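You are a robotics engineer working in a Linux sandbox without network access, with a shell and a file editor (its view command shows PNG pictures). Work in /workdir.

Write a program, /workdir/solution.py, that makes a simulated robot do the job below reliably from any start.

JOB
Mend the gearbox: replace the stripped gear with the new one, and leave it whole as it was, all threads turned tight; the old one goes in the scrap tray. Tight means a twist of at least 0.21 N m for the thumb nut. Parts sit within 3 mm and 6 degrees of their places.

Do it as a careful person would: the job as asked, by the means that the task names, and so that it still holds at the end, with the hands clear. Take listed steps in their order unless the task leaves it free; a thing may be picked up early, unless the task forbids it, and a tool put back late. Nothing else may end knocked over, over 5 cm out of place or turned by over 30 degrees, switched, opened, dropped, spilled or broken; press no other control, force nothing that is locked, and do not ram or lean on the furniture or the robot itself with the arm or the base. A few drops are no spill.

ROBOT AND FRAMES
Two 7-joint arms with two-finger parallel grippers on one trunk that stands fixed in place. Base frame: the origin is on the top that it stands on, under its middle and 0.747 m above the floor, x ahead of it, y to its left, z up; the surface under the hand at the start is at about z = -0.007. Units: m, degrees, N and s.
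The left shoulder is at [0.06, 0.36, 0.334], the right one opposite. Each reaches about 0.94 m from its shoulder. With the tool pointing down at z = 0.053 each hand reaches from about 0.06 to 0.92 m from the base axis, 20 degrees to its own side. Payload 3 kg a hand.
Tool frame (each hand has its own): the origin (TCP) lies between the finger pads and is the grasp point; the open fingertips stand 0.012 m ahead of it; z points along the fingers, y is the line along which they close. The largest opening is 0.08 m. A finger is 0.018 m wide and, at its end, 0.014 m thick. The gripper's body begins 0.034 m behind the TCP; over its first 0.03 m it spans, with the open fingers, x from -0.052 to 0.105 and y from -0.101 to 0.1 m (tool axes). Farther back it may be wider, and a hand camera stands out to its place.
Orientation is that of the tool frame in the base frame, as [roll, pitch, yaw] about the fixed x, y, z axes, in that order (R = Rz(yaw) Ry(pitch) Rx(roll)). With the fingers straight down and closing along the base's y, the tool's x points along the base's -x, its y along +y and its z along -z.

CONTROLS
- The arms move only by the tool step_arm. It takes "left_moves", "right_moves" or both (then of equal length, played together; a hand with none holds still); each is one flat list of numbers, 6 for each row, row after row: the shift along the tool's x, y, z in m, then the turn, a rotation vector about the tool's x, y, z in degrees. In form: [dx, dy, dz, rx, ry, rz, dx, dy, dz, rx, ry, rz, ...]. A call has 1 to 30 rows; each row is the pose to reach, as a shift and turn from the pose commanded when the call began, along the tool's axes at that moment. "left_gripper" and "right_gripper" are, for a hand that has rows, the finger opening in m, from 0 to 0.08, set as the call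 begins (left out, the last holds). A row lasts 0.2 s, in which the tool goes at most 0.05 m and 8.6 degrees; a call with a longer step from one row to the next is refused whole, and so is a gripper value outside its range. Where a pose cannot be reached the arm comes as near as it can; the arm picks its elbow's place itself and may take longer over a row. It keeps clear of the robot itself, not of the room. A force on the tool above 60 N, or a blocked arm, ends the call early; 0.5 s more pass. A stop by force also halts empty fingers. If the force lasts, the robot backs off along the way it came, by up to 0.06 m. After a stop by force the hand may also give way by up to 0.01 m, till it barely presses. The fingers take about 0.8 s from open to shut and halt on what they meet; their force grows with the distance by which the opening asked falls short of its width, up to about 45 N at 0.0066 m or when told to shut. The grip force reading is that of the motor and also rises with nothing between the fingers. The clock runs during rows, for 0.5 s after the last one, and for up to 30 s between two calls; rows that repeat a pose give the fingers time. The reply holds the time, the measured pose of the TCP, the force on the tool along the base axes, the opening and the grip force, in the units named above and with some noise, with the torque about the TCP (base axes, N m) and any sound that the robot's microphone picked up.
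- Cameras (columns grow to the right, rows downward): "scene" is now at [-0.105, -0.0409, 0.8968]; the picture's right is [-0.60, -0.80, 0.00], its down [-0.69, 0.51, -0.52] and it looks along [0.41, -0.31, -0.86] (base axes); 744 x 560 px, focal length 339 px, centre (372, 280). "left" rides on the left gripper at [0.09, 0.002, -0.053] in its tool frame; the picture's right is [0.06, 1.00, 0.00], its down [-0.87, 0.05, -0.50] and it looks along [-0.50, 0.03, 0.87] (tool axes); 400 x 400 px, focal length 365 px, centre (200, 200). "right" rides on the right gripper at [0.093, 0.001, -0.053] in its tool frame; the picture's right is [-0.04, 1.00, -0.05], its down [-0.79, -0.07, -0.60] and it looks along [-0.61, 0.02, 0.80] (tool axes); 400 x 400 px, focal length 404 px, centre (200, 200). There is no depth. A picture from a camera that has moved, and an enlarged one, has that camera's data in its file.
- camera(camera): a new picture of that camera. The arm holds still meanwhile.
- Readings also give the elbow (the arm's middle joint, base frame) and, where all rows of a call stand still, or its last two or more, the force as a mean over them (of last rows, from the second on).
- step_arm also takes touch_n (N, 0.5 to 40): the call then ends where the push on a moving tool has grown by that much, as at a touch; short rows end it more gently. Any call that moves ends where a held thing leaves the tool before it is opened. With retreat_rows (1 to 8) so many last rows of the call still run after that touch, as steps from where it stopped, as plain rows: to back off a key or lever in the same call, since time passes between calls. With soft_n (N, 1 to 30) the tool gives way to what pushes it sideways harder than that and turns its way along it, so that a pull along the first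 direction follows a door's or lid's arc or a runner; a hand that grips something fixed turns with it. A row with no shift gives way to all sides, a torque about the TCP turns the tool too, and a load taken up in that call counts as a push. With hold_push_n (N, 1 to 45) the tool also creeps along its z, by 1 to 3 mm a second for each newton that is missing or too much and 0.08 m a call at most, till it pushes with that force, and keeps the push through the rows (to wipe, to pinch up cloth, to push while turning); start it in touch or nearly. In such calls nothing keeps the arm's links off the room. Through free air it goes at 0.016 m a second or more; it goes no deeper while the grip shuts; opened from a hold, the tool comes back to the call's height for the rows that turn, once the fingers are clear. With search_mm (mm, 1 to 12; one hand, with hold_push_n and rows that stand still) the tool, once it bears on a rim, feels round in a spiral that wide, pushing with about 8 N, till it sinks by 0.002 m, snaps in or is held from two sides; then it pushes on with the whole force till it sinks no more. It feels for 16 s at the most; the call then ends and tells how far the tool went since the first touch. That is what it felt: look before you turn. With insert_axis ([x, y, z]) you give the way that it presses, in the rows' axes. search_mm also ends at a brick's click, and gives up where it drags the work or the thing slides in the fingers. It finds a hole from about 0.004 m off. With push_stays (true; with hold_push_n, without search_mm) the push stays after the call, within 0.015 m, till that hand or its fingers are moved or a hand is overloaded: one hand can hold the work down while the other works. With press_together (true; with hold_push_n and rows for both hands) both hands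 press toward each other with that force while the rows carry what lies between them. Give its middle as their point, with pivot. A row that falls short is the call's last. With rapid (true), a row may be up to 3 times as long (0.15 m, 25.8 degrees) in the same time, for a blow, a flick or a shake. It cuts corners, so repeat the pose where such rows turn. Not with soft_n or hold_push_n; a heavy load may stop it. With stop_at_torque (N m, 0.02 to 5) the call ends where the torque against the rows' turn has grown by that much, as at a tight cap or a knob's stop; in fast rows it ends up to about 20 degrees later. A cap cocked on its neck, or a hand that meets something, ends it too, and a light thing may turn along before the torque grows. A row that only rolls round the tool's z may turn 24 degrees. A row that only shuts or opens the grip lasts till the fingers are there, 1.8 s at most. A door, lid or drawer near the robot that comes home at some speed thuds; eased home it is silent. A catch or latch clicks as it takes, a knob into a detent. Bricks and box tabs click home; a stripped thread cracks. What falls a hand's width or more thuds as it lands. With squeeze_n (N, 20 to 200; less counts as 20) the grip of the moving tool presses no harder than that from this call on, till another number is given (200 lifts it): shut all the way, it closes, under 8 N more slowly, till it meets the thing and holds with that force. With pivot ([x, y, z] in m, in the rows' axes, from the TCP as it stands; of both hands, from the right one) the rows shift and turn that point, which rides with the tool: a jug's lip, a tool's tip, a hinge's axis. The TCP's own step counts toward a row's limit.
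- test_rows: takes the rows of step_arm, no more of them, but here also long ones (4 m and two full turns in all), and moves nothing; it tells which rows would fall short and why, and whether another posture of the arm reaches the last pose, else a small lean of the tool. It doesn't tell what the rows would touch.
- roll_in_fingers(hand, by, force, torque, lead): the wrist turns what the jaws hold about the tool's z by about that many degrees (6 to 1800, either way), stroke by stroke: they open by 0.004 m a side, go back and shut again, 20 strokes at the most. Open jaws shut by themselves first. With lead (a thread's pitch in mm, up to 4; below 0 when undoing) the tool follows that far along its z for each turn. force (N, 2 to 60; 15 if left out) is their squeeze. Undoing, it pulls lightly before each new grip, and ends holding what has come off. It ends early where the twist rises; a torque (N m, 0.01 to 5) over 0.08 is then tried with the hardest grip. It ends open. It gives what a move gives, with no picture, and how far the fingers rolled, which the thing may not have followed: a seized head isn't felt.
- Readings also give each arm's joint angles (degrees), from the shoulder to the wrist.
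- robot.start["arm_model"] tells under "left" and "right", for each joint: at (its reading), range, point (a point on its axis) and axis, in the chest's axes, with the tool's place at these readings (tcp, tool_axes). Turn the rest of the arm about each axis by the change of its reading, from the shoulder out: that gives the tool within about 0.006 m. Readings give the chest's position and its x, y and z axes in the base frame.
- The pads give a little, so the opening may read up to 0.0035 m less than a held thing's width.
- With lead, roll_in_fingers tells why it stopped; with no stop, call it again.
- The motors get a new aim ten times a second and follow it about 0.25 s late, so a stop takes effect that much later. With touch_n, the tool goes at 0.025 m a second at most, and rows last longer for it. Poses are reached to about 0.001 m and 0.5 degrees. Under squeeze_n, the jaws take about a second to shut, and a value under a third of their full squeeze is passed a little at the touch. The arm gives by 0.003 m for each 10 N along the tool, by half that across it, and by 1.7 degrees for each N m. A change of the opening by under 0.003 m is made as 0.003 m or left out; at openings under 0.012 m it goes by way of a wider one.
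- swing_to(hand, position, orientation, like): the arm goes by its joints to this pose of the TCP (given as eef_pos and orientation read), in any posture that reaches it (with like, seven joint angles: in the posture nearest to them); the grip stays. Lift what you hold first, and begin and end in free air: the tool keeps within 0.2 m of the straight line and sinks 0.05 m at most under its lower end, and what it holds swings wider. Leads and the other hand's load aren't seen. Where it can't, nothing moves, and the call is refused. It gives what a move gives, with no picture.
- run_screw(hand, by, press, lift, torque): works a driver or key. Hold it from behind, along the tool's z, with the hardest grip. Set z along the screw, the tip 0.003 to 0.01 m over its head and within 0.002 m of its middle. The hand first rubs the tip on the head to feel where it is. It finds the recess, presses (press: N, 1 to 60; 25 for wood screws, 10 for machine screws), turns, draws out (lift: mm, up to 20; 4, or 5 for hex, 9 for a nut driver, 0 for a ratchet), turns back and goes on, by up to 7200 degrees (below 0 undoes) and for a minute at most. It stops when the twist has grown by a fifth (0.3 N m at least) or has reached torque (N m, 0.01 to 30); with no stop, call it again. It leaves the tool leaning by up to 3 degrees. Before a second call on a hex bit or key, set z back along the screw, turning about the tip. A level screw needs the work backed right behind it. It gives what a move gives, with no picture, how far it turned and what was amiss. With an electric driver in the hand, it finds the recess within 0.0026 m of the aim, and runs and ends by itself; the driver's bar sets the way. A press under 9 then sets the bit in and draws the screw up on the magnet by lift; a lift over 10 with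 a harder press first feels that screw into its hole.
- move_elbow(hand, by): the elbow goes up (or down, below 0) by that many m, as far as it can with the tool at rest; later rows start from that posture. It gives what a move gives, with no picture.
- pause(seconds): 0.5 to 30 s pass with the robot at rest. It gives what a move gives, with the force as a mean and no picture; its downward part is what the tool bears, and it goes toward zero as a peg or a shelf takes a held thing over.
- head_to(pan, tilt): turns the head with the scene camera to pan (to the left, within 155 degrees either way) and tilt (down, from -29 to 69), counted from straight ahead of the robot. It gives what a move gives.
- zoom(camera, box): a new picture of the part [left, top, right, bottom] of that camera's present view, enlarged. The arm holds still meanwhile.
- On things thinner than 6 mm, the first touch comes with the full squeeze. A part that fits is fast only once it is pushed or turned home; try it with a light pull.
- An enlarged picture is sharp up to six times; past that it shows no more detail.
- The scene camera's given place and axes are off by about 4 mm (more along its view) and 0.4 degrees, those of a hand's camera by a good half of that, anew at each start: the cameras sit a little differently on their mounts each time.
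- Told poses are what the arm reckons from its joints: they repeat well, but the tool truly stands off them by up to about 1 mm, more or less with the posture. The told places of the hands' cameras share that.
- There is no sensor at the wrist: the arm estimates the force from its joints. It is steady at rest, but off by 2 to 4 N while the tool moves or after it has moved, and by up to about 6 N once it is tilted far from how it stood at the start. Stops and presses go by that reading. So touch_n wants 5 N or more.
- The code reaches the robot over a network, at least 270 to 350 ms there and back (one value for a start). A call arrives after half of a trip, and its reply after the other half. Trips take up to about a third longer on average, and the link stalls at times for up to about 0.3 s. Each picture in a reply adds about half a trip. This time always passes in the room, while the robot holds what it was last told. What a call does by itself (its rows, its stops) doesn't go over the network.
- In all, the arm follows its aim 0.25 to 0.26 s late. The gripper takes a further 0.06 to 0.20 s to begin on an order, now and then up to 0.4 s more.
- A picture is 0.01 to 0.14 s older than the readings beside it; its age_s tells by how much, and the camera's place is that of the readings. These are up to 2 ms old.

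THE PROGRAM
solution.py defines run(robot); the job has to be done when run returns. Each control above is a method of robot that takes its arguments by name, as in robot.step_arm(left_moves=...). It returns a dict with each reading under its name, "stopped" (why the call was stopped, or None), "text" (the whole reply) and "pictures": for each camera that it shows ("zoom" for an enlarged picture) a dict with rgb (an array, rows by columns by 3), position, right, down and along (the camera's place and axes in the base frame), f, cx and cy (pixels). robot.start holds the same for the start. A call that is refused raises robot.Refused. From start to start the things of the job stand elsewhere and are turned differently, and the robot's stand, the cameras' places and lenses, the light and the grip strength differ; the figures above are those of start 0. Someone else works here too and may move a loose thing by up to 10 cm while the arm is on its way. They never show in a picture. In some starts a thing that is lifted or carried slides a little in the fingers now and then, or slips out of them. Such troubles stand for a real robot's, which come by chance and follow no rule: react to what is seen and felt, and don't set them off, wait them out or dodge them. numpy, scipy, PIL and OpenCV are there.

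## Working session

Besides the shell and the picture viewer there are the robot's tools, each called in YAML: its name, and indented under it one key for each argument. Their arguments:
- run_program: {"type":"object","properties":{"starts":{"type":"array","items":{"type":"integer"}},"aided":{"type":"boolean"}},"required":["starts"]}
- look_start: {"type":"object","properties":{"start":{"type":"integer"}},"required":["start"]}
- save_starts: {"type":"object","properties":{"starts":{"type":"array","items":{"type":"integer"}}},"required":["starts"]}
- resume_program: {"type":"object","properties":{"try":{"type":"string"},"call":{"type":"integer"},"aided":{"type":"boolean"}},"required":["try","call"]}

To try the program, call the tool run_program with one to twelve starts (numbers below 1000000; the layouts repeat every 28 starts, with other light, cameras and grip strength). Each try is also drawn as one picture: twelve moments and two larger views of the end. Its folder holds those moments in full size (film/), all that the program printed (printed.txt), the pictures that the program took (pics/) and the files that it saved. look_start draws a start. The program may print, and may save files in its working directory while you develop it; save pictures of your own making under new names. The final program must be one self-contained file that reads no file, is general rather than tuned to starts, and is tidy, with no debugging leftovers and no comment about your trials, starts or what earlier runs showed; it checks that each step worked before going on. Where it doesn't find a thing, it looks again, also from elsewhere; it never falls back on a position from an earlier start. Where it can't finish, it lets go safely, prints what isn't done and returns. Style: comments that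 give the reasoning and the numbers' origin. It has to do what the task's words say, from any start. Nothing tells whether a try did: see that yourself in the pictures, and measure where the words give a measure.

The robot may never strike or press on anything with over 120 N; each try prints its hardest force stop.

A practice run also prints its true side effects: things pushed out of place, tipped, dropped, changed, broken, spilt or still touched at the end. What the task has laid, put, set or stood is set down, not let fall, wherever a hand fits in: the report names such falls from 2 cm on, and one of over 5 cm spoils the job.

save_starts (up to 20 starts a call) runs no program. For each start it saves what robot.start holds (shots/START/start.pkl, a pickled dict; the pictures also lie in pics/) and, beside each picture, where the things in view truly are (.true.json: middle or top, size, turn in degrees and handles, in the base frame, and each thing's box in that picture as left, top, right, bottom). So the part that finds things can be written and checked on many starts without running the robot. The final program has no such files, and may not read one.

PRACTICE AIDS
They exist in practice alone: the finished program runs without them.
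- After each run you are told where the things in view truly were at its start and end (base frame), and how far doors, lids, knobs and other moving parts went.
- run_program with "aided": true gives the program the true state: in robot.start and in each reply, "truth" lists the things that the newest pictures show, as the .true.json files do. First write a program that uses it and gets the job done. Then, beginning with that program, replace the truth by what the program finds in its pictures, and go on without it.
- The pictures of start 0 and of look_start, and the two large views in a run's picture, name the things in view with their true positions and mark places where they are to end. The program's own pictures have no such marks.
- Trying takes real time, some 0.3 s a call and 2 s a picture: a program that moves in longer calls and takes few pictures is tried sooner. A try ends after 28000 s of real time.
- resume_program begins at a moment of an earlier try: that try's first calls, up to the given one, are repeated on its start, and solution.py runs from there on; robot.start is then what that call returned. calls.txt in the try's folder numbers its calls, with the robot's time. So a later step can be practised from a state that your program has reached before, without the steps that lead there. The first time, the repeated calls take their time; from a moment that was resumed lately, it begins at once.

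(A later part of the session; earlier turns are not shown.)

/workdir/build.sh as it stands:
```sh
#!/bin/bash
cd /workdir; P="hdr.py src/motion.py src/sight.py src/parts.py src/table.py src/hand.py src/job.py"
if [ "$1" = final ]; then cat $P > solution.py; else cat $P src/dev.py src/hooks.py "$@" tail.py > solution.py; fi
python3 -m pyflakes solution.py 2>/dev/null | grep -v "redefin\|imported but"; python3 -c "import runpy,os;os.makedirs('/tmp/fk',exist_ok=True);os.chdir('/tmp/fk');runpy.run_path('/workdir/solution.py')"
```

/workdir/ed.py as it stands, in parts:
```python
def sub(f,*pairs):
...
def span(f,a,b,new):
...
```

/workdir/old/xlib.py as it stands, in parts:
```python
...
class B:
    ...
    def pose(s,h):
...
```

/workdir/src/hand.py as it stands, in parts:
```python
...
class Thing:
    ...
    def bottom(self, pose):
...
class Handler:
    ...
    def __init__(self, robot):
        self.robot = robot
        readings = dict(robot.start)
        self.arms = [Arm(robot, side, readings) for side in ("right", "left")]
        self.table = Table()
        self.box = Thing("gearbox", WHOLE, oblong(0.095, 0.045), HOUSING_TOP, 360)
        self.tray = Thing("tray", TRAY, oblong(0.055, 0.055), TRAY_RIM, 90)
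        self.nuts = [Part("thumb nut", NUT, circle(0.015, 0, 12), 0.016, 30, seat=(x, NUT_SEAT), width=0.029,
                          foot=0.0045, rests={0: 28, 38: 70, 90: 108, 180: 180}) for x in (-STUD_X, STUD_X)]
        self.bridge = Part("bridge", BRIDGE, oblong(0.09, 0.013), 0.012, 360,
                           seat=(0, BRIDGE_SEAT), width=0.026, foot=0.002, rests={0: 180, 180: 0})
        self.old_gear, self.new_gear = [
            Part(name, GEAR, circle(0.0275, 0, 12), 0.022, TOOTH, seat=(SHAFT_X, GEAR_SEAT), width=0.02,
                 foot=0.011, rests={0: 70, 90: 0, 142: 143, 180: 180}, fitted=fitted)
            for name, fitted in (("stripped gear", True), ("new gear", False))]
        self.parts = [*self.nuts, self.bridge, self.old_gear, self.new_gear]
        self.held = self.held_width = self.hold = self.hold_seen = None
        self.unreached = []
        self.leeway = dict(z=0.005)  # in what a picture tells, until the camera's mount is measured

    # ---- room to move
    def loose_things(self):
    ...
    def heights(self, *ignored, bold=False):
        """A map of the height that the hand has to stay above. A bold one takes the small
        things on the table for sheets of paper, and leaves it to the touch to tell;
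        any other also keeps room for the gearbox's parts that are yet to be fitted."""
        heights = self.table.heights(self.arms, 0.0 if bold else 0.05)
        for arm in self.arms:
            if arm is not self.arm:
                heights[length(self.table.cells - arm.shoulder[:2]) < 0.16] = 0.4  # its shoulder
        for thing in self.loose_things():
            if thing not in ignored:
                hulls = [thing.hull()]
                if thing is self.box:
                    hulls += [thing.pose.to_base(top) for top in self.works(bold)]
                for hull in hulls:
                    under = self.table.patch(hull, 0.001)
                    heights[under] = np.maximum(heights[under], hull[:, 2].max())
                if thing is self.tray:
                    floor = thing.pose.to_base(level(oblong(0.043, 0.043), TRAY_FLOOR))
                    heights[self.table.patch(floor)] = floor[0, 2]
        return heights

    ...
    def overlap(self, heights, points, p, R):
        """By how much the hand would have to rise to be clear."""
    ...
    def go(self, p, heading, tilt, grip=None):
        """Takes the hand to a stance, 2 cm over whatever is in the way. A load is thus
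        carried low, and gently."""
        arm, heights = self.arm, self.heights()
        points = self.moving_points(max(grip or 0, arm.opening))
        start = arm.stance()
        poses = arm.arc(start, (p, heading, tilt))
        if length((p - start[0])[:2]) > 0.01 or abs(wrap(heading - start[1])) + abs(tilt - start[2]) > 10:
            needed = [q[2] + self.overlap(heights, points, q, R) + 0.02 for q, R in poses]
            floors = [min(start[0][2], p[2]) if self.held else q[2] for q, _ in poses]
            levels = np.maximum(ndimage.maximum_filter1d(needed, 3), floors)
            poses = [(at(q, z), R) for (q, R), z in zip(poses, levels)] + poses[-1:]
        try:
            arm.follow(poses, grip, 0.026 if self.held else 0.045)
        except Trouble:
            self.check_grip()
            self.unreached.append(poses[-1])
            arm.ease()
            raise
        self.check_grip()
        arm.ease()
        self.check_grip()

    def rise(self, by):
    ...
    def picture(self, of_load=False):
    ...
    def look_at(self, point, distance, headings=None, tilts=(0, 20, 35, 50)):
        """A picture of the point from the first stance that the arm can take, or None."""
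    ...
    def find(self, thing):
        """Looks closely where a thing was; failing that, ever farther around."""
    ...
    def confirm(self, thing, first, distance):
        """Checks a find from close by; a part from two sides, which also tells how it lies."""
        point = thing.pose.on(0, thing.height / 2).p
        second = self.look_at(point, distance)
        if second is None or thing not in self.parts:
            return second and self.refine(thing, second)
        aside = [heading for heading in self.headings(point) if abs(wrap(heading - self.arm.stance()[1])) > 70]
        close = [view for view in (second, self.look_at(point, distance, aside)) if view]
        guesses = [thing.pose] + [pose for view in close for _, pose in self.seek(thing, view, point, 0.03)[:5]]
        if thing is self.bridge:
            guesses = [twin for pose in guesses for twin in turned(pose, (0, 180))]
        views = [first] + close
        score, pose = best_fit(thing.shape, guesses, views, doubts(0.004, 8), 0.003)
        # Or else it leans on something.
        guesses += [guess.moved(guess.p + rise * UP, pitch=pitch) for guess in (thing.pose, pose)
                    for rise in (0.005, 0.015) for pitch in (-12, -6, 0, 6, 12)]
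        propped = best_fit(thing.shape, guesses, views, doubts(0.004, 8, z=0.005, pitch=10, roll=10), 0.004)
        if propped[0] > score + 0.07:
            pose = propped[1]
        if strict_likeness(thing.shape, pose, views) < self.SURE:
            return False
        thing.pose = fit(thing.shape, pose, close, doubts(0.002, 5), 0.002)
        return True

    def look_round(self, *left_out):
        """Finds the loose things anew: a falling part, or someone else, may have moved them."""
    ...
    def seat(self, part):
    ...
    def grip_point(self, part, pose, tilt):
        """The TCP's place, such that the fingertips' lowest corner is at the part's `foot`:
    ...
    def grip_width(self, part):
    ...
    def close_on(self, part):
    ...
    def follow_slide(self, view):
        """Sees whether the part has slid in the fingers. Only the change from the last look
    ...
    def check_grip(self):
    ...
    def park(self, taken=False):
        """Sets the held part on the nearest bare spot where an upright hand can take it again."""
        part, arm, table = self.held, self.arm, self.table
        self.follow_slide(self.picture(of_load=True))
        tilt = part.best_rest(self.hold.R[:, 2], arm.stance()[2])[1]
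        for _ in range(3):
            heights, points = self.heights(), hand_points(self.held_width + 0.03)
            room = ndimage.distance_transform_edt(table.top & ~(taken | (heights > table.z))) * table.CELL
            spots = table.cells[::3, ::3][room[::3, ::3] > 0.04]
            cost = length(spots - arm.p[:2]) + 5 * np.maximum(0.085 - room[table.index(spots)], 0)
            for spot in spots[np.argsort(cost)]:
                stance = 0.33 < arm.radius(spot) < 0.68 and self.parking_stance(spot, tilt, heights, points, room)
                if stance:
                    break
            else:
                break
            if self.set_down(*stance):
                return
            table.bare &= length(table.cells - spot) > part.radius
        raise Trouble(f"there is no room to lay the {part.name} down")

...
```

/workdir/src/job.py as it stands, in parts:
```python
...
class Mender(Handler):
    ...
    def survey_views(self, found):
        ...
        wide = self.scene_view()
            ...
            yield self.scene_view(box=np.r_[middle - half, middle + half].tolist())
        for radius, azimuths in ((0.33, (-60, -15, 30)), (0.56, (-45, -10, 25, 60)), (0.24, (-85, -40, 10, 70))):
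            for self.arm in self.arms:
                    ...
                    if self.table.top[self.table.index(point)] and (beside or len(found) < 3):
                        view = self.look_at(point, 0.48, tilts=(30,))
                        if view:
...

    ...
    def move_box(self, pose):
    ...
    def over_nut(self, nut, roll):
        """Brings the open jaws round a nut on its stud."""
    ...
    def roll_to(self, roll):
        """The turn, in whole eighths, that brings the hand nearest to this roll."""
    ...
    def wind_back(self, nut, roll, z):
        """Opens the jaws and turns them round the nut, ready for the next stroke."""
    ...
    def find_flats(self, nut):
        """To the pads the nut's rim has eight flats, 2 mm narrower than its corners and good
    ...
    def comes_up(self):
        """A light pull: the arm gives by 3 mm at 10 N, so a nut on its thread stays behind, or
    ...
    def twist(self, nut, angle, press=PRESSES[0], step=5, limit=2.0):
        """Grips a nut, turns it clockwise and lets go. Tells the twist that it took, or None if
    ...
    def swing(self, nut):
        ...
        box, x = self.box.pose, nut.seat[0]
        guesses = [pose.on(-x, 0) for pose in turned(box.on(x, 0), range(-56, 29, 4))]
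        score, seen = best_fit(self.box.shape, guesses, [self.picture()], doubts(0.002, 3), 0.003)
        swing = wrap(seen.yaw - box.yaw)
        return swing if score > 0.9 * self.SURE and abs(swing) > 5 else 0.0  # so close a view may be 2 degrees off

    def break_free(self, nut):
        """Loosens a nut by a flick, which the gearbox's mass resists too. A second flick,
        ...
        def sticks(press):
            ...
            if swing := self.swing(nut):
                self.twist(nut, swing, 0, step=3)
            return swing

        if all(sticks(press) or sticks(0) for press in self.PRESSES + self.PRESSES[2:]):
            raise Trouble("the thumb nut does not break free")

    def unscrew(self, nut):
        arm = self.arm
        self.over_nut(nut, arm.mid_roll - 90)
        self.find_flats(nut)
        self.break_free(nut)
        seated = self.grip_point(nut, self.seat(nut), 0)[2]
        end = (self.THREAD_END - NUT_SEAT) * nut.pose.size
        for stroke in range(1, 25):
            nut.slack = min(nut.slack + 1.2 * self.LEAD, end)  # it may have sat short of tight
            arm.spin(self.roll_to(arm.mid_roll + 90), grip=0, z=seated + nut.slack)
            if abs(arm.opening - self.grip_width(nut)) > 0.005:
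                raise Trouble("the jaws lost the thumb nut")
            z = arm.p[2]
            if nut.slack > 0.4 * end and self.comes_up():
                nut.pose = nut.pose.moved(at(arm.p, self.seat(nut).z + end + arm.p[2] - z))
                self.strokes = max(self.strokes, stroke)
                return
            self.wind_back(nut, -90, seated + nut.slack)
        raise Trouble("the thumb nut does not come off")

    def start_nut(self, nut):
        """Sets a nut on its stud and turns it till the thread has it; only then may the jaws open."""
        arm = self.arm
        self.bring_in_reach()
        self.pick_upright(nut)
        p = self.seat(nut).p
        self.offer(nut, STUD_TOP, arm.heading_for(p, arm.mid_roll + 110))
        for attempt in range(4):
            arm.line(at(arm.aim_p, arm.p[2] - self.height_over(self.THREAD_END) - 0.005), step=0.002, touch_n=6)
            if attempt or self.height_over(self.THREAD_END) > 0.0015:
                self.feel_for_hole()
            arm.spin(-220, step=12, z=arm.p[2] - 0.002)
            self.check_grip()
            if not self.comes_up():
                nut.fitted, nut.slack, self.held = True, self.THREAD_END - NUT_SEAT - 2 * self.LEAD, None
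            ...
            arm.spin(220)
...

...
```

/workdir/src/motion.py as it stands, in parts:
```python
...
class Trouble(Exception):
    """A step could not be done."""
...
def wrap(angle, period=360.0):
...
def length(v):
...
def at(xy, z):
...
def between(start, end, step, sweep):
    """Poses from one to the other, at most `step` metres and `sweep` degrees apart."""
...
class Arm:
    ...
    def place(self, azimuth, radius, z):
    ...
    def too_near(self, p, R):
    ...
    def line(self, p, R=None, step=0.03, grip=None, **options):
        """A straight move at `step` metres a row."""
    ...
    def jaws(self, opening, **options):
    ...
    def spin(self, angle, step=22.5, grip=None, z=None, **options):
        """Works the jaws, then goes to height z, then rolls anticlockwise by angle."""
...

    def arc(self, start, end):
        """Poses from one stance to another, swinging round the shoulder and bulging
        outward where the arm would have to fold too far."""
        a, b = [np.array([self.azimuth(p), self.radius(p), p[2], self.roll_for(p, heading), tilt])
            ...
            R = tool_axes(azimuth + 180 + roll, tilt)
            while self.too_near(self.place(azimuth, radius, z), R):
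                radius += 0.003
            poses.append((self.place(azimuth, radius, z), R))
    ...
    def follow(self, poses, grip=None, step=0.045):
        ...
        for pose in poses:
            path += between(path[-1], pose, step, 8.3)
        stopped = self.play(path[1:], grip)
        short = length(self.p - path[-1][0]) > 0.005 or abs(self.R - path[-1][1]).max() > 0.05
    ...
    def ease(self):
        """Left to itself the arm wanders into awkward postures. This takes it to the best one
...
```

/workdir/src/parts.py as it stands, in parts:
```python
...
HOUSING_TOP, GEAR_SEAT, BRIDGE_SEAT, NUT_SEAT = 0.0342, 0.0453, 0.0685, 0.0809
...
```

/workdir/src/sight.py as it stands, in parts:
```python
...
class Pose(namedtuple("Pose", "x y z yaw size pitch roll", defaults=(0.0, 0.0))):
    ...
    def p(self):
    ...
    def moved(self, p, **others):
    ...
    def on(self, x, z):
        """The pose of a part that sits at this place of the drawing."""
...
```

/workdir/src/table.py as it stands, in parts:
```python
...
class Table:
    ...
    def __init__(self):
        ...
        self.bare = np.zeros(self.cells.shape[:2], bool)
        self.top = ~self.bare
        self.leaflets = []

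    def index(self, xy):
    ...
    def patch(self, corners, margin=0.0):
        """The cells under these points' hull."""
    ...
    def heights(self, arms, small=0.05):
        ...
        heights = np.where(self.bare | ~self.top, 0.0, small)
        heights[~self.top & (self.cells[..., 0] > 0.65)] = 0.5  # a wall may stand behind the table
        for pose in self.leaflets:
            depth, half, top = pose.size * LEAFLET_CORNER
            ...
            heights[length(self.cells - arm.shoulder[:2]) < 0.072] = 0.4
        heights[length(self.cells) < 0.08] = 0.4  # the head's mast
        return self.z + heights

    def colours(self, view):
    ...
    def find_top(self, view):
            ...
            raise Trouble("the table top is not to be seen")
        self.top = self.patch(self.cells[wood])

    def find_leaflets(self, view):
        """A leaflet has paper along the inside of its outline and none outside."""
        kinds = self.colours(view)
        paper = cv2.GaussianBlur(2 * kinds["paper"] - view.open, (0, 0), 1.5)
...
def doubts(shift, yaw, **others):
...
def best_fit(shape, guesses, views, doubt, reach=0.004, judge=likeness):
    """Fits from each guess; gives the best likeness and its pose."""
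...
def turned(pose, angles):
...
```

resume_program:
  try: "032_start68"
  call: 173
  aided: true

```text
start 68: the program ran to its end; ended at 397 s after 13 calls; force stops 0; side effects: drive nut is still touched; picture: runs/034_start68/film.png
truly, at the start (base frame, m): gearbox housing middle [0.34, -0.29, 0.045], turned -99.0 degrees; step gear middle [0.343, -0.273, 0.051], turned -99.0 degrees; new gear middle [0.275, -0.671, 0.006], turned -42.0 degrees; gear bridge middle [0.34, -0.29, 0.075], turned -99.0 degrees; thumb nut middle [0.353, -0.209, 0.093], turned -170.0 degrees; thumb nut middle [0.328, -0.371, 0.09], turned -99.0 degrees; stripped gear middle [0.337, -0.312, 0.056], turned -99.0 degrees; gearbox leaflet middle [0.547, -0.414, 0.134], turned -88.0 degrees; scrap tray middle [0.259, -0.514, 0.009], turned -9.0 degrees; motor pinion middle [0.348, -0.239, 0.039], turned to 0.0 degrees (shut 0.0, open 360.0); wheel motor middle [0.316, 0.216, 0.02], turned -91.0 degrees
truly, at the end (base frame, m): gearbox housing middle [0.357, -0.107, 0.045], turned -100.0 degrees; step gear middle [0.36, -0.091, 0.051], turned -100.0 degrees; gear bridge middle [0.357, -0.107, 0.075], turned -100.0 degrees; thumb nut middle [0.371, -0.027, 0.104], turned 70.0 degrees; thumb nut middle [0.343, -0.188, 0.09], turned -99.0 degrees; stripped gear middle [0.353, -0.13, 0.056], turned -100.0 degrees; scrap tray top [0.259, -0.514, -0.001], turned -9.0 degrees; motor pinion middle [0.365, -0.057, 0.039], turned to 0.0 degrees (shut 0.0, open 360.0); control board middle [0.201, 0.139, 0.004], turned -114.0 degrees; wheel motor middle [0.316, 0.216, 0.02], turned -91.0 degrees; motor clip middle [0.176, 0.239, 0.006], turned -78.0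 degrees; junior robot leaflet middle [0.551, 0.352, 0.134], turned -88.0 degrees; junior robot chassis middle [0.29, 0.375, 0.019], turned -91.0 degrees; gearbox leaflet middle [0.547, -0.414, 0.134], turned -88.0 degrees
truly, parts that move: motor pinion turns from 0 (shut) to 360 (open) degrees: 0 at the start, 0 to 0 on the way, 0 at the end
```

```bash
cd /workdir && cat runs/034_start68/log.txt | cut -c1-170; grep -h "height_on_seat sits 0.00[4-9].*thumb" runs/0[23]*/log.txt | wc -l;  grep "height_on_seat sits 0.0\(0[4-9]\|1\).*thumb" runs/0[23]*/log.txt | cut -c1-80
```

```text
3 t0 start [0.3711,-0.0266,0.1083] [0.8,0.1,-0.1] -0.16 T(thumb nut [0.371,-0.027,0.099] y10.0 t0) T(housing [0.357,-0.107,0.045] y-100.0 t0)
5 t389 grip [0.371,-0.0266,0.1083] [0.8,0.2,-0.1] -0.13 T(thumb nut [0.371,-0.027,0.099] y10.0 t0) T(housing [0.357,-0.107,0.045] y-100.0 t0)
7 t391 pull [0.3712,-0.0266,0.1113] [0.7,0.6,-0.7] -0.25 T(thumb nut [0.371,-0.027,0.101] y10.0 t0) T(housing [0.357,-0.107,0.045] y-100.0 t0)
9 t393 pull [0.3711,-0.0266,0.1135] [0.4,0.6,-1.1] -0.28 T(thumb nut [0.37,-0.027,0.105] y10.0 t0) T(housing [0.357,-0.107,0.045] y-100.0 t0)
11 t395 spin [0.371,-0.0267,0.1146] [-0.2,0.6,-1.5] -0.18 T(thumb nut [0.37,-0.027,0.105] y29.0 t0) T(housing [0.357,-0.107,0.045] y-100.0 t0)
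13 t396 spin [0.371,-0.0265,0.1143] [0.3,0.4,-0.9] -0.18 T(thumb nut [0.371,-0.027,0.105] y69.0 t0) T(housing [0.357,-0.107,0.045] y-100.0 t0)
8
runs/028_start34/log.txt:222 t470 height_on_seat sits 0.0048 0.67 thumb nut T(th
runs/032_start63/log.txt:170 t365 height_on_seat sits 0.0064 0.75 thumb nut T(th
runs/032_start68/log.txt:159 t351 height_on_seat sits 0.0091 0.77 thumb nut T(th
runs/032_start69/log.txt:205 t459 height_on_seat sits 0.0076 0.72 thumb nut T(th
runs/032_start69/log.txt:281 t592 height_on_seat sits 0.0077 0.69 thumb nut T(th
runs/032_start72/log.txt:267 t587 height_on_seat sits 0.0075 0.79 thumb nut T(th
runs/032_start74/log.txt:362 t837 height_on_seat sits 0.006 0.65 thumb nut T(thu
runs/032_start75/log.txt:187 t407 height_on_seat sits 0.0095 0.77 thumb nut T(th
```

```bash
cd /workdir && cp -r src old/src_032 && cat ed.py && python3 - <<'E'
from ed import *
sub('table', '''        self.top = ~self.bare
''','''        self.top = ~self.bare
        self.walls = ~self.top
''',
'''        heights[~self.top & (self.cells[..., 0] > 0.65)] = 0.5  # a wall may stand behind the table
''','',
'''        heights[length(self.cells) < 0.08] = 0.4  # the head's mast
''','''        heights[length(self.cells) < 0.08] = 0.4  # the head's mast
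        heights[self.walls] = 2.0
''',
'''        self.top = self.patch(self.cells[wood])
''','''        self.top = self.patch(self.cells[wood])
        # A wall may stand right behind the table, or near its ends.
        away = ndimage.distance_transform_edt(~self.top) * self.CELL
        self.walls = away > np.where(self.cells[..., 0] > 0.65, 0, 0.2)
''')
sub('motion', '''    def arc(self, start, end):
        """Poses from one stance to another, swinging round the shoulder and bulging
        outward where the arm would have to fold too far."""''','''    def arc(self, start, end, walled):
        """Poses from one stance to another, swinging round the shoulder: farther in where a
        wall is in the way, and farther out where the arm would have to fold too far."""''',
'''            while self.too_near(self.place(azimuth, radius, z), R):
''','''            while radius > 0.3 and walled(self.place(azimuth, radius, z), R):
                radius -= 0.01
            while self.too_near(self.place(azimuth, radius, z), R):
''',
'''            path += between(path[-1], pose, step, 8.3)
''','''            # Coming down on a thing at 12 mm a row, the arm stops at under 100 N.
            way = pose[0] - path[-1][0]
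            sinking = pose[0][2] < 0.25 and way[2] < -0.012
            path += between(path[-1], pose, min(step, -0.012 * length(way) / way[2]) if sinking else step, 8.3)
''')
sub('hand','''        poses = arm.arc(start, (p, heading, tilt))
''','''        poses = arm.arc(start, (p, heading, tilt), lambda *pose: self.overlap(heights, points, *pose) > 1)
        heights[self.table.walls] = self.table.z  # there is no getting over those
''',
'''        except Trouble:
            self.check_grip()
            self.unreached.append(poses[-1])
            arm.ease()
''','''        except Trouble as trouble:
            self.check_grip()
            self.unreached.append(poses[-1])
            if not isinstance(trouble, OutOfReach):
                self.bumped = True
                self.rise(0.04)
            arm.ease()
''',
'''        self.unreached = []
''','''        self.unreached = []
        self.bumped = False  # into something, since it last looked round
''',
'''        for thing in self.loose_things():
            if thing not in left_out:
                self.find(thing)
''','''        self.bumped = False
        for thing in self.loose_things():
            if thing not in left_out:
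                self.find(thing)
''',
'''        self.follow_slide(self.picture(of_load=True))
        tilt = part.best_rest''','''        if self.bumped:
            self.look_round()
        self.follow_slide(self.picture(of_load=True))
        tilt = part.best_rest''',
'''        if propped[0] > score + 0.07:
''','''        if propped[0] > score + 0.07 and thing.bottom(propped[1]) > thing.bottom(pose) - 0.002:
''')
E
grep -n "mast" src/*.py; grep -c "DROP bridge" runs/03[12]*/log.txt | grep -v ":0"
```

```text
def sub(f,*pairs):
    f='/workdir/src/'+f+'.py' if '.' not in f else f
    s=open(f).read()
    for a,b in zip(pairs[::2],pairs[1::2]):
        assert s.count(a)==1,(f,a,s.count(a)); s=s.replace(a,b)
    open(f,'w').write(s)
def span(f,a,b,new):
    f='/workdir/src/'+f+'.py'; s=open(f).read(); i=s.index(a); j=s.index(b,i+1) if b else len(s)
    open(f,'w').write(s[:i]+new+s[j:])
src/table.py:64:        heights[length(self.cells) < 0.08] = 0.4  # the head's mast
runs/031_start60/log.txt:1
runs/031_start67/log.txt:1
runs/031_start73/log.txt:1
runs/032_start60/log.txt:1
runs/032_start61/log.txt:1
runs/032_start76/log.txt:1
runs/032_start77/log.txt:1
```

```bash
cd /workdir && python3 - <<'E'
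from ed import *
sub('hand','thing.bottom(propped[1]) > thing.bottom(pose) - 0.002','thing.bottom(propped[1]) > self.table.z - 0.002')
sub('job','''((0.33, (-60, -15, 30)), (0.56, (-45, -10, 25, 60)), (0.24, (-85, -40, 10, 70)))''','''((0.33, (-60, -15, 30)), (0.24, (-85, -40, 10, 70)), (0.56, (-45, -10, 25, 60)))''',
'''self.look_at(point, 0.48, tilts=(30,))''','''self.look_at(point, 0.48, tilts=(30, 0))''',
'''        guesses = [pose.on(-x, 0) for pose in turned(box.on(x, 0), range(-56, 29, 4))]
        score, seen = best_fit(self.box.shape, guesses, [self.picture()], doubts(0.002, 3), 0.003)
        swing = wrap(seen.yaw - box.yaw)
        return swing if score > 0.9 * self.SURE and abs(swing) > 5 else 0.0  # so close a view may be 2 degrees off
''','''        view = self.picture()
        for angles in (range(-56, 29, 4), range(32, 304, 4)):
            guesses = [pose.on(-x, 0) for pose in turned(box.on(x, 0), angles)]
            score, seen = best_fit(self.box.shape, guesses, [view], doubts(0.002, 3), 0.003)
            if score > 0.9 * self.SURE:
                swing = wrap(seen.yaw - box.yaw)
                return swing if abs(swing) > 5 else 0.0  # so close a view may be 2 degrees off
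        return 0.0

    def follow_swing(self, nut):
        x = nut.seat[0]
        self.move_box(turned(self.box.pose.on(x, 0), [self.swing(nut)])[0].on(-x, 0))
''',
'''                self.twist(nut, swing, 0, step=3)
            return swing
''','''                self.twist(nut, swing, 0, step=3)
                self.follow_swing(nut)
            return swing
''')
span('job','    def unscrew(self, nut):','    def start_nut','''    def unscrew(self, nut):
        """Ends with the nut loose in the jaws. One that has fallen back on its stud is only
        lifted: turned, it would catch the thread and drag the gearbox round."""
        def is_off():
            z = arm.p[2]
            if nut.slack < 0.4 * end or not self.comes_up():
                return False
            nut.pose = nut.pose.moved(at(arm.p, self.seat(nut).z + end + arm.p[2] - z))
            self.follow_swing(nut)
            return True

        arm = self.arm
        self.over_nut(nut, arm.mid_roll - 90)
        seated = self.grip_point(nut, self.seat(nut), 0)[2]
        end = (self.THREAD_END - NUT_SEAT) * nut.pose.size
        self.close_on(nut)
        if is_off():
            return
        arm.line(at(arm.aim_p, seated + nut.slack))
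        self.find_flats(nut)
        if nut.slack < 0.4 * end:
            self.break_free(nut)
        for stroke in range(1, 25):
            nut.slack = min(nut.slack + 1.2 * self.LEAD, end)  # it may have sat short of tight
            arm.spin(self.roll_to(arm.mid_roll + 90), grip=0, z=seated + nut.slack)
            if abs(arm.opening - self.grip_width(nut)) > 0.005:
                raise Trouble("the jaws lost the thumb nut")
            if is_off():
                self.strokes = max(self.strokes, stroke)
                return
            self.wind_back(nut, -90, seated + nut.slack)
        raise Trouble("the thumb nut does not come off")

''')
E
cat src/parts.py; sed -n 1,75p src/sight.py
```

```text
# ---------------------------------------------------------------- the parts
# Drawings of the middle size, in metres, with heights from each thing's underside and
# x toward the big gear. The pictures give each thing's size as a factor on these.

STUD_X, STUD_TOP = 0.076, 0.094
SHAFT_X, SHAFT_TOP, STEP_X = 0.0212, 0.076, -0.0154
HOUSING_TOP, GEAR_SEAT, BRIDGE_SEAT, NUT_SEAT = 0.0342, 0.0453, 0.0685, 0.0809
TOOTH = 360 / 26
TRAY_FLOOR, TRAY_RIM = 0.004, 0.027


def draw_housing():
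    shape = Shape(0.004).prism(oblong(0.0947, 0.0447), 0, HOUSING_TOP)
    for x in (-STUD_X, STUD_X):
        shape.prism(circle(0.0068, x, 16), HOUSING_TOP, BRIDGE_SEAT)
        shape.prism(circle(0.004, x, 12), BRIDGE_SEAT, STUD_TOP - 0.002)  # less the pointed ends
    shape.prism(circle(0.008, SHAFT_X, 16), HOUSING_TOP, GEAR_SEAT)
    for x in (SHAFT_X, STEP_X):
        shape.prism(circle(0.003, x, 10), GEAR_SEAT, SHAFT_TOP - 0.003)
    for radius, top in ((0.0235, 0.045), (0.011, 0.056), (0.006, 0.066)):  # the black step gear
        shape.prism(circle(radius, STEP_X, 10), HOUSING_TOP, top, drawn=False)
    return shape


def draw_bridge():
    top = NUT_SEAT - BRIDGE_SEAT
    shape = Shape(0.003).prism(oblong(0.09, 0.0131), 0, top)
    for x, radius in ((-STUD_X, 0.0047), (STUD_X, 0.0047), (SHAFT_X, 0.0036), (STEP_X, 0.0036)):
        shape.mark(circle(radius, x, 14), top)
    return shape.mark(np.array([[0.0418, -0.007], [0.054, 0], [0.0418, 0.007]]), top)


def draw_gear():
    shape = Shape().prism(circle(0.0236, 0, 26), 0, 0.0078, drawn=False).prism(circle(0.01), 0.0078, 0.0213)
    shape.mark(circle(0.0032, 0, 16), 0.0213).mark(circle(0.0032, 0, 16), 0, -UP)
    for angle in (np.arange(26) + 0.5) * TOOTH:
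        R = turn("z", angle)
        for side, z, face in ((1, 0.0078, UP), (-1, 0.0078, UP), (1, 0, -UP), (-1, 0, -UP)):
            shape.edge(R @ [0.0236, side * 0.0017, z], R @ [0.0274, side * 0.001, z], face, face)
    return shape


def draw_nut():
    shape = Shape().prism(circle(0.0151, 0, 12), 0.005, 0.0156).prism(circle(0.009, 0, 16), 0, 0.005)
    return shape.mark(circle(0.0043, 0, 16), 0.0156).mark(circle(0.0043, 0, 16), 0, -UP)


def draw_tray():
    """All of one colour, it shows well only in outline."""
    shape = Shape(0.004)
    for angle in range(0, 360, 90):
        R = turn("z", angle)
        for half, z, face in ((0.055, TRAY_RIM, UP), (0.05, 0, -UP)):
            shape.edge(R @ [half, -0.045, z], R @ [half, 0.045, z], R @ [1, 0, -0.18], face, crease=False)
    return shape


def draw_leaflet():
    """A board that leans back, along x, from its lower edge."""
    shape = Shape(0.01)
    corners = np.array([[0, -1, 0], [0, 1, 0], [1, 1, 1], [1, -1, 1]]) * LEAFLET_CORNER
    for a, b in zip(corners, np.roll(corners, -1, axis=0)):
        shape.edge(a, b, UP, UP)
    return shape


LEAFLET_CORNER = np.array([0.152, 0.21, 0.264])
HOUSING, BRIDGE, GEAR, NUT = draw_housing(), draw_bridge(), draw_gear(), draw_nut()
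TRAY, LEAFLET = draw_tray(), draw_leaflet()
WHOLE = (Shape().add(HOUSING).prism(circle(0.027, SHAFT_X, 12), GEAR_SEAT, GEAR_SEAT + 0.008, drawn=False)
         .add(BRIDGE, 0, BRIDGE_SEAT).add(NUT, STUD_X, NUT_SEAT).add(NUT, -STUD_X, NUT_SEAT))


# ---------------------------------------------------------------- pictures and shapes

def circle(radius, x=0.0, corners=24, phase=0.0):
    return radius * unit(phase + np.arange(corners) * 360 / corners) + [x, 0]


def oblong(half_x, half_y):
    return np.array([[1, -1], [1, 1], [-1, 1], [-1, -1]]) * [half_x, half_y]


def level(xy, z):
    return np.c_[xy, np.broadcast_to(z, len(xy))]


def grid(centre, reach, step):
    line = np.arange(-round(reach / step), round(reach / step) + 1) * step
    points = np.stack(np.meshgrid(line, line), axis=-1).reshape(-1, 2)
    return points[length(points) <= reach + step / 2] + centre[:2]


@lru_cache(1000)
def axes_of(roll, pitch, yaw):
    return turn("xyz", [roll, pitch, yaw])


class Pose(namedtuple("Pose", "x y z yaw size pitch roll", defaults=(0.0, 0.0))):
    """Where the middle of a thing's underside is; size scales its drawing."""

    @property
    def p(self):
        return np.array(self[:3])

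    @property
    def xy(self):
        return np.array(self[:2])

    @property
    def R(self):
        return axes_of(self.roll, self.pitch, self.yaw)

    @property
    def lean(self):
        return np.degrees(np.arccos(np.clip(self.R[2, 2], -1, 1)))

    def to_base(self, points):
        return self.size * np.asarray(points) @ self.R.T + self.p

    def moved(self, p, **others):
        return self._replace(**dict(zip("xyz", p)), **others)

    def with_axes(self, R):
        pitch = np.degrees(np.arcsin(np.clip(-R[2, 0], -1, 1)))
        return self._replace(yaw=bearing(R[:, 0]), pitch=pitch, roll=bearing(R[2, ::-1]))

    def on(self, x, z):
        """The pose of a part that sits at this place of the drawing."""
        return self.moved(self.to_base([x, 0, z]))


class Shape:
    """A thing's drawing: points along its edges, and the convex solids that can hide them."""

    def __init__(self, spacing=0.002):
        self.spacing, self.solids = spacing, []
        self.edges = np.zeros((0, 4, 3))  # point, direction, normals of the faces that meet there
        self.crease = np.zeros(0, bool)  # an edge that is no crease shows only in outline

    def edge(self, a, b, face, other_face, crease=True):
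        n = max(1, round(length(b - a) / self.spacing))
        rows = [[a + (b - a) * (i + 0.5) / n, (b - a) / length(b - a), face, other_face] for i in range(n)]
        self.edges = np.concatenate([self.edges, rows])
        self.crease = np.r_[self.crease, [crease] * n]
```

```bash
cd /workdir && python3 - <<'E'
from ed import *
sub('job','''        self.close_on(nut)
        if is_off():
            return
        arm.line(at(arm.aim_p, seated + nut.slack))
        self.find_flats(nut)
        if nut.slack < 0.4 * end:
            self.break_free(nut)
''','''        if nut.slack < 0.4 * end:
            self.find_flats(nut)
            self.break_free(nut)
        else:
            self.close_on(nut)
            if is_off():
                return
''')
E
./build.sh drop.py; for r in 031_start60 031_start67 031_start73 032_start60; do grep -A30 "DROP bridge" runs/$r/log.txt | grep -m2 "DROP\|confirm True.*bridge\|sits 0" | cut -c1-100; done
```

```text
229 t469 DROP bridge [0.3013,0.1677,0.1258]
254 t518 confirm True 0.78 bridge err[0.0 0.4 0.4] yaw-0.2 lean0/0 z0
220 t522 DROP bridge [0.4239,-0.2831,0.1252]
246 t581 confirm True 0.68 bridge err[0.3 -0.4 -0.2] yaw-179.8 lean180/0 z63
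420 t1147 DROP bridge [0.3091,0.0575,0.0768]
449 t1224 confirm True 0.77 bridge err[0.5 -0.1 0.3] yaw0.1 lean0/0 z0
231 t474 DROP bridge [0.301,0.1682,0.126]
256 t524 confirm True 0.75 bridge err[-0.2 -0.4 -0.4] yaw0.2 lean0/0 z0
```

run_program:
  starts: [63,68,72,73,74,94,95,96,98,99,46,35]
  aided: true

```text
start 63: the program ran to its end; ended at 2274 s after 1132 calls; force stops 0; side effects: drive worn was dropped, not set down; picture: runs/035_start63/film.png
truly, at the start (base frame, m): gearbox housing middle [0.265, -0.357, 0.044], turned -155.0 degrees; step gear middle [0.279, -0.351, 0.049], turned -155.0 degrees; new gear middle [0.342, -0.505, 0.007], turned 144.0 degrees; gear bridge middle [0.265, -0.357, 0.072], turned -155.0 degrees; thumb nut middle [0.334, -0.325, 0.086], turned 80.0 degrees; stripped gear middle [0.246, -0.366, 0.054], turned -155.0 degrees; gearbox leaflet middle [0.583, -0.268, 0.121], turned -89.0 degrees
truly, at the end (base frame, m): gearbox housing middle [0.241, -0.239, 0.044], turned -113.0 degrees; step gear middle [0.247, -0.225, 0.049], turned -113.0 degrees; new gear middle [0.232, -0.258, 0.054], turned -86.0 degrees; gear bridge middle [0.241, -0.238, 0.071], turned -114.0 degrees; thumb nut middle [0.271, -0.169, 0.085], turned -122.0 degrees; thumb nut middle [0.21, -0.308, 0.085], turned 42.0 degrees; stripped gear middle [0.363, -0.631, 0.011], turned 112.0 degrees; scrap tray top [0.363, -0.631, 0.001], turned -85.0 degrees
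truly, parts that move: motor pinion turns from 0 (shut) to 360 (open) degrees: 0 at the start, 0 to 0 on the way, 0 at the end
Not done: leaving the gearbox in its place, with its nuts ti

start 68: the program ran to its end; ended at 1863 s after 893 calls; force stops 0; side effects: none; picture: runs/035_start68/film.png
truly, at the start (base frame, m): gearbox housing middle [0.34, -0.29, 0.045], turned -99.0 degrees; step gear middle [0.343, -0.273, 0.051], turned -99.0 degrees; new gear middle [0.275, -0.671, 0.006], turned -42.0 degrees; gear bridge middle [0.34, -0.29, 0.075], turned -99.0 degrees; thumb nut middle [0.353, -0.209, 0.093], turned -170.0 degrees; thumb nut middle [0.328, -0.371, 0.09], turned -99.0 degrees; stripped gear middle [0.337, -0.312, 0.056], turned -99.0 degrees; gearbox leaflet middle [0.547, -0.414, 0.134], turned -88.0 degrees; scrap tray middle [0.259, -0.514, 0.009], turned -9.0 degrees; motor pinion middle [0.348, -0.239, 0.039], turned to 0.0 degrees (shut 0.0, open 360.0); wheel motor middle [0.316, 0.216, 0.02], turned -91.0 degrees
truly, at the end (base frame, m): gearbox housing middle [0.341, -0.291, 0.045], turned -100.0 degrees; step gear middle [0.344, -0.274, 0.051], turned -100.0 degrees; new gear middle [0.338, -0.313, 0.056], turned 95.0 degrees; gear bridge middle [0.341, -0.291, 0.075], turned -99.0 degrees; thumb nut middle [0.355, -0.21, 0.09], turned 94.0 degrees; thumb nut middle [0.328, -0.371, 0.09], turned 37.0 degrees; stripped gear middle [0.254, -0.518, 0.01], turned 121.0 degrees; scrap tray top [0.255, -0.518, -0.001], turned -8.0 degrees
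truly, parts that move: motor pinion turns from 0 (shut) to 360 (open) degrees: 0 at the start, 0 to 0 on the way, 0 at the end
The gearbox is mended.

start 72: the program ran to its end; ended at 1897 s after 910 calls; force stops 0; side effects: none; picture: runs/035_start72/film.png
truly, at the start (base frame, m): gearbox housing middle [0.38, -0.318, 0.04], turned -63.0 degrees; step gear middle [0.373, -0.305, 0.045], turned -63.0 degrees; new gear middle [0.451, -0.562, 0.005], turned 11.0 degrees; gear bridge middle [0.38, -0.318, 0.067], turned -63.0 degrees; thumb nut middle [0.346, -0.253, 0.08], turned -63.0 degrees; thumb nut middle [0.413, -0.383, 0.081], turned -157.0 degrees; stripped gear middle [0.389, -0.336, 0.049], turned -63.0 degrees; scrap tray top [0.46, -0.697, -0.001], turned -77.0 degrees; gearbox leaflet middle [0.59, -0.3, 0.133], turned -84.0 degrees; scrap tray middle [0.46, -0.697, 0.009], turned -77.0 degrees
truly, at the end (base frame, m): gearbox housing middle [0.379, -0.319, 0.04], turned -62.0 degrees; step gear middle [0.372, -0.306, 0.045], turned -62.0 degrees; new gear middle [0.389, -0.337, 0.049], turned 91.0 degrees; gear bridge middle [0.379, -0.319, 0.067], turned -63.0 degrees; thumb nut middle [0.345, -0.254, 0.08], turned -3.0 degrees; thumb nut middle [0.413, -0.384, 0.08], turned -157.0 degrees; stripped gear middle [0.461, -0.7, 0.009], turned 179.0 degrees; scrap tray top [0.46, -0.697, -0.001], turned -77.0 degrees
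truly, parts that move: motor pinion turns from 0 (shut) to 360 (open) degrees: 0 at the start, 0 to 0 on the way, -0 at the end
The gearbox is mended.

start 73: the program ran to its end; ended at 2185 s after 633 calls; force stops 0; side effects: none; picture: runs/035_start73/film.png
truly, at the start (base frame, m): gearbox housing middle [0.169, -0.165, 0.041], turned -47.0 degrees; step gear middle [0.159, -0.154, 0.046], turned -47.0 degrees; new gear middle [0.338, -0.241, 0.006], turned 177.0 degrees; gear bridge middle [0.169, -0.165, 0.068], turned -47.0 degrees; thumb nut middle [0.119, -0.112, 0.082], turned 75.0 degrees; thumb nut middle [0.22, -0.218, 0.084], turned -72.0 degrees; stripped gear middle [0.183, -0.18, 0.051], turned -47.0 degrees; scrap tray top [0.346, -0.371, 0.0], turned -71.0 degrees; gearbox leaflet middle [0.551, 0.007, 0.133], turned -89.0 degrees; scrap tray middle [0.346, -0.371, 0.01], turned -71.0 degrees
truly, at the end (base frame, m): gearbox housing middle [0.168, -0.164, 0.041], turned -47.0 degrees; step gear middle [0.158, -0.153, 0.046], turned -47.0 degrees; new gear middle [0.338, -0.241, 0.006], turned 177.0 degrees; gear bridge middle [0.168, -0.164, 0.068], turned -47.0 degrees; thumb nut middle [0.085, 0.246, 0.004], turned 167.0 degrees; thumb nut middle [0.218, -0.217, 0.084], turned -81.0 degrees; stripped gear middle [0.182, -0.179, 0.051], turned -47.0 degrees; scrap tray top [0.346, -0.371, 0.0], turned -71.0 degrees
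truly, parts that move: motor pinion turns from 0 (shut) to 360 (open) degrees: 0 at the start, 0 to 0 on the way, 0 at the end
Not done: taking the first nut off; taking the second nut of

start 74: the program ran to its end; ended at 1277 s after 540 calls; force stops 0; side effects: none; picture: runs/035_start74/film.png
truly, at the start (base frame, m): gearbox housing middle [0.115, -0.175, 0.042], turned -111.0 degrees; step gear middle [0.12, -0.161, 0.047], turned -111.0 degrees; new gear middle [0.401, -0.213, 0.008], turned -18.0 degrees; gear bridge middle [0.115, -0.175, 0.069], turned -111.0 degrees; thumb nut middle [0.141, -0.108, 0.083], turned 37.0 degrees; thumb nut middle [0.089, -0.243, 0.084], turned 34.0 degrees; stripped gear middle [0.108, -0.194, 0.052], turned -111.0 degrees; scrap tray top [0.374, -0.423, 0.001], turned 156.0 degrees; gearbox leaflet middle [0.582, -0.156, 0.128], turned -98.0 degrees; scrap tray middle [0.374, -0.423, 0.011], turned 156.0 degrees
truly, at the end (base frame, m): gearbox housing middle [0.143, -0.181, 0.042], turned -94.0 degrees; step gear middle [0.144, -0.167, 0.047], turned -94.0 degrees; new gear middle [0.385, -0.275, 0.008], turned -8.0 degrees; gear bridge middle [0.143, -0.181, 0.069], turned -94.0 degrees; thumb nut middle [0.355, 0.146, 0.005], turned 21.0 degrees; thumb nut middle [0.473, -0.155, 0.005], turned -161.0 degrees; stripped gear middle [0.142, -0.201, 0.052], turned -93.0 degrees; scrap tray top [0.374, -0.423, 0.001], turned 156.0 degrees
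truly, parts that move: motor pinion turns from 0 (shut) to 360 (open) degrees: 0 at the start, 0 to 0 on the way, -0 at the end
Not done: taking the second nut off; taking the bridge off;

start 94: the program ran to its end; ended at 2827 s after 1233 calls; force stops 0; side effects: drive worn was dropped, not set down; picture: runs/035_start94/film.png
truly, at the start (base frame, m): gearbox housing middle [0.185, -0.04, 0.042], turned -83.0 degrees; step gear middle [0.183, -0.025, 0.047], turned -83.0 degrees; new gear middle [0.351, -0.087, 0.006], turned -71.0 degrees; gear bridge middle [0.185, -0.04, 0.069], turned -83.0 degrees; thumb nut middle [0.176, 0.034, 0.084], turned -118.0 degrees; thumb nut middle [0.194, -0.113, 0.082], turned -83.0 degrees; stripped gear middle [0.187, -0.06, 0.051], turned -83.0 degrees; scrap tray top [0.275, -0.3, 0.0], turned -14.0 degrees; gearbox leaflet middle [0.588, -0.073, 0.134], turned -96.0 degrees; scrap tray middle [0.275, -0.3, 0.011], turned -14.0 degrees
truly, at the end (base frame, m): gearbox housing middle [0.186, -0.039, 0.042], turned -85.0 degrees; step gear middle [0.184, -0.024, 0.047], turned -85.0 degrees; new gear middle [0.188, -0.059, 0.051], turned -1.0 degrees; gear bridge middle [0.185, -0.039, 0.069], turned -85.0 degrees; thumb nut middle [0.179, 0.034, 0.082], turned -80.0 degrees; thumb nut middle [0.192, -0.113, 0.082], turned 147.0 degrees; stripped gear middle [0.288, -0.299, 0.011], turned 25.0 degrees; scrap tray top [0.275, -0.299, 0.0], turned -14.0 degrees
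truly, parts that move: motor pinion turns from 0 (shut) to 360 (open) degrees: 0 at the start, 0 to 0 on the way, 0 at the end
The gearbox is mended.

start 95: the program ran to its end; ended at 1493 s after 741 calls; force stops 0; side effects: none; picture: runs/035_start95/film.png
truly, at the start (base frame, m): gearbox housing middle [0.418, -0.32, 0.043], turned -96.0 degrees; step gear middle [0.419, -0.306, 0.048], turned -96.0 degrees; new gear middle [0.422, -0.649, 0.009], turned 94.0 degrees; gear bridge middle [0.418, -0.32, 0.069], turned -96.0 degrees; thumb nut middle [0.425, -0.25, 0.082], turned -96.0 degrees; thumb nut middle [0.411, -0.391, 0.085], turned -76.0 degrees; stripped gear middle [0.416, -0.34, 0.052], turned -96.0 degrees; gearbox leaflet middle [0.644, -0.461, 0.134], turned -84.0 degrees; scrap tray middle [0.315, -0.654, 0.013], turned 16.0 degrees; wheel motor middle [0.345, 0.183, 0.025], turned -86.0 degrees
truly, at the end (base frame, m): gearbox housing middle [0.419, -0.32, 0.043], turned -95.0 degrees; step gear middle [0.42, -0.306, 0.048], turned -96.0 degrees; new gear middle [0.417, -0.34, 0.052], turned -179.0 degrees; gear bridge middle [0.419, -0.32, 0.069], turned -96.0 degrees; thumb nut middle [0.425, -0.25, 0.082], turned 122.0 degrees; thumb nut middle [0.412, -0.391, 0.082], turned -167.0 degrees; stripped gear middle [0.314, -0.651, 0.013], turned 171.0 degrees; scrap tray top [0.315, -0.654, 0.003], turned 16.0 degrees
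truly, parts that move: motor pinion turns from 0 (shut) to 360 (open) degrees: -0 at the start, -0 to -0 on the way, 0 at the end
The gearbox is mended.

start 96: the program ran to its end; ended at 2287 s after 1111 calls; force stops 0; side effects: drive worn was dropped, not set down; picture: runs/035_start96/film.png
truly, at the start (base frame, m): gearbox housing middle [0.34, -0.29, 0.045], turned -99.0 degrees; step gear middle [0.343, -0.273, 0.051], turned -99.0 degrees; new gear middle [0.275, -0.671, 0.006], turned -42.0 degrees; gear bridge middle [0.34, -0.29, 0.075], turned -99.0 degrees; thumb nut middle [0.353, -0.209, 0.093], turned -170.0 degrees; thumb nut middle [0.328, -0.371, 0.09], turned -99.0 degrees; stripped gear middle [0.337, -0.312, 0.056], turned -99.0 degrees; gearbox leaflet middle [0.547, -0.414, 0.134], turned -88.0 degrees; scrap tray middle [0.259, -0.514, 0.009], turned -9.0 degrees; motor pinion middle [0.348, -0.239, 0.039], turned to 0.0 degrees (shut 0.0, open 360.0); wheel motor middle [0.316, 0.216, 0.02], turned -91.0 degrees
truly, at the end (base frame, m): gearbox housing middle [0.339, -0.29, 0.045], turned -98.0 degrees; step gear middle [0.341, -0.273, 0.051], turned -98.0 degrees; new gear middle [0.336, -0.312, 0.056], turned -112.0 degrees; gear bridge middle [0.339, -0.29, 0.075], turned -99.0 degrees; thumb nut middle [0.35, -0.209, 0.09], turned 20.0 degrees; thumb nut middle [0.327, -0.371, 0.09], turned 106.0 degrees; stripped gear middle [0.261, -0.515, 0.01], turned 136.0 degrees; scrap tray top [0.261, -0.514, -0.001], turned -9.0 degrees
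truly, parts that move: motor pinion turns from 0 (shut) to 360 (open) degrees: 0 at the start, 0 to 0 on the way, 0 at the end
The gearbox is mended.

start 98: the program ran to its end; ended at 2422 s after 1197 calls; force stops 0; side effects: none; picture: runs/035_start98/film.png
truly, at the start (base frame, m): gearbox housing middle [0.222, -0.203, 0.045], turned -49.0 degrees; step gear middle [0.211, -0.19, 0.05], turned -49.0 degrees; new gear middle [0.264, -0.435, 0.006], turned 43.0 degrees; gear bridge middle [0.222, -0.203, 0.075], turned -49.0 degrees; thumb nut middle [0.169, -0.141, 0.092], turned -31.0 degrees; thumb nut middle [0.276, -0.265, 0.092], turned 118.0 degrees; stripped gear middle [0.237, -0.22, 0.056], turned -49.0 degrees; gearbox leaflet middle [0.534, -0.405, 0.132], turned -96.0 degrees; scrap tray middle [0.196, -0.599, 0.008], turned -119.0 degrees
truly, at the end (base frame, m): gearbox housing middle [0.222, -0.203, 0.045], turned -49.0 degrees; step gear middle [0.211, -0.19, 0.05], turned -50.0 degrees; new gear middle [0.237, -0.22, 0.056], turned 172.0 degrees; gear bridge middle [0.221, -0.203, 0.075], turned -49.0 degrees; thumb nut middle [0.169, -0.141, 0.09], turned -99.0 degrees; thumb nut middle [0.275, -0.265, 0.09], turned -73.0 degrees
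truly, parts that move: motor pinion turns from 0 (shut) to 360 (open) degrees: 0 at the start, 0 to 0 on the way, -0 at the end
The gearbox is mended.

start 99: the program ran to its end; ended at 1930 s after 1051 calls; force stops 0; side effects: none; picture: runs/035_start99/film.png
truly, at the start (base frame, m): gearbox housing middle [0.397, -0.326, 0.039], turned -35.0 degrees; step gear middle [0.385, -0.317, 0.044], turned -35.0 degrees; new gear middle [0.34, -0.707, 0.003], turned 70.0 degrees; gear bridge middle [0.397, -0.326, 0.067], turned -35.0 degrees; thumb nut middle [0.336, -0.283, 0.081], turned 142.0 degrees; thumb nut middle [0.459, -0.37, 0.081], turned 77.0 degrees; stripped gear middle [0.415, -0.338, 0.049], turned -35.0 degrees; scrap tray top [0.433, -0.656, -0.004], turned 138.0 degrees; gearbox leaflet middle [0.65, -0.552, 0.13], turned -87.0 degrees; scrap tray middle [0.433, -0.656, 0.006], turned 138.0 degrees
truly, at the end (base frame, m): gearbox housing middle [0.398, -0.327, 0.039], turned -35.0 degrees; step gear middle [0.385, -0.318, 0.044], turned -34.0 degrees; new gear middle [0.415, -0.339, 0.049], turned -133.0 degrees; gear bridge middle [0.398, -0.327, 0.067], turned -36.0 degrees; thumb nut middle [0.336, -0.283, 0.08], turned 132.0 degrees; thumb nut middle [0.459, -0.37, 0.08], turned 106.0 degrees; stripped gear middle [0.431, -0.654, 0.006], turned -177.0 degrees; scrap tray top [0.433, -0.656, -0.004], turned 138.0 degrees
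truly, parts that move: motor pinion turns from 0 (shut) to 360 (open) degrees: 0 at the start, 0 to 0 on the way, 0 at the end
The gearbox is mended.

start 46: the program ran to its end; ended at 1011 s after 419 calls; force stops 0; side effects: none; picture: runs/035_start46/film.png
truly, at the start (base frame, m): gearbox housing middle [0.115, -0.175, 0.042], turned -111.0 degrees; step gear middle [0.12, -0.161, 0.047], turned -111.0 degrees; new gear middle [0.401, -0.213, 0.008], turned -18.0 degrees; gear bridge middle [0.115, -0.175, 0.069], turned -111.0 degrees; thumb nut middle [0.141, -0.108, 0.083], turned 37.0 degrees; thumb nut middle [0.089, -0.243, 0.084], turned 34.0 degrees; stripped gear middle [0.108, -0.194, 0.052], turned -111.0 degrees; scrap tray top [0.374, -0.423, 0.001], turned 156.0 degrees; gearbox leaflet middle [0.582, -0.156, 0.128], turned -98.0 degrees; scrap tray middle [0.374, -0.423, 0.011], turned 156.0 degrees
truly, at the end (base frame, m): gearbox housing middle [0.116, -0.177, 0.042], turned -110.0 degrees; step gear middle [0.122, -0.163, 0.047], turned -110.0 degrees; new gear middle [0.401, -0.213, 0.008], turned -18.0 degrees; gear bridge middle [0.317, -0.073, 0.003], turned -130.0 degrees; thumb nut middle [0.386, 0.1, 0.005], turned 14.0 degrees; thumb nut middle [0.266, -0.2, 0.005], turned 13.0 degrees; stripped gear middle [0.109, -0.196, 0.052], turned -110.0 degrees; scrap tray top [0.374, -0.423, 0.001], turned 156.0 degrees
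truly, parts that move: motor pinion turns from 0 (shut) to 360 (open) degrees: 0 at the start, 0 to 0 on the way, 0 at the end
Not done: taking the bridge off; putting the stripped gear i

start 35: the program ran to its end; ended at 2436 s after 1201 calls; force stops 0; side effects: drive worn was dropped, not set down; picture: runs/035_start35/film.png
truly, at the start (base frame, m): gearbox housing middle [0.265, -0.357, 0.044], turned -155.0 degrees; step gear middle [0.279, -0.351, 0.049], turned -155.0 degrees; new gear middle [0.342, -0.505, 0.007], turned 144.0 degrees; gear bridge middle [0.265, -0.357, 0.072], turned -155.0 degrees; thumb nut middle [0.334, -0.325, 0.086], turned 80.0 degrees; stripped gear middle [0.246, -0.366, 0.054], turned -155.0 degrees; gearbox leaflet middle [0.583, -0.268, 0.121], turned -89.0 degrees; control board middle [0.271, 0.262, 0.007], turned -52.0 degrees; wheel motor middle [0.334, 0.314, 0.022], turned -89.0 degrees
truly, at the end (base frame, m): gearbox housing middle [0.263, -0.358, 0.044], turned -155.0 degrees; step gear middle [0.277, -0.351, 0.049], turned -155.0 degrees; new gear middle [0.244, -0.367, 0.054], turned -139.0 degrees; gear bridge middle [0.263, -0.358, 0.071], turned -155.0 degrees; thumb nut middle [0.332, -0.325, 0.085], turned -66.0 degrees; thumb nut middle [0.195, -0.39, 0.085], turned -11.0 degrees; stripped gear middle [0.363, -0.632, 0.011], turned 162.0 degrees; scrap tray top [0.363, -0.631, 0.001], turned -85.0 degrees
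truly, parts that move: motor pinion turns from 0 (shut) to 360 (open) degrees: -0 at the start, -0 to -0 on the way, -0 at the end
The gearbox is mended.
```

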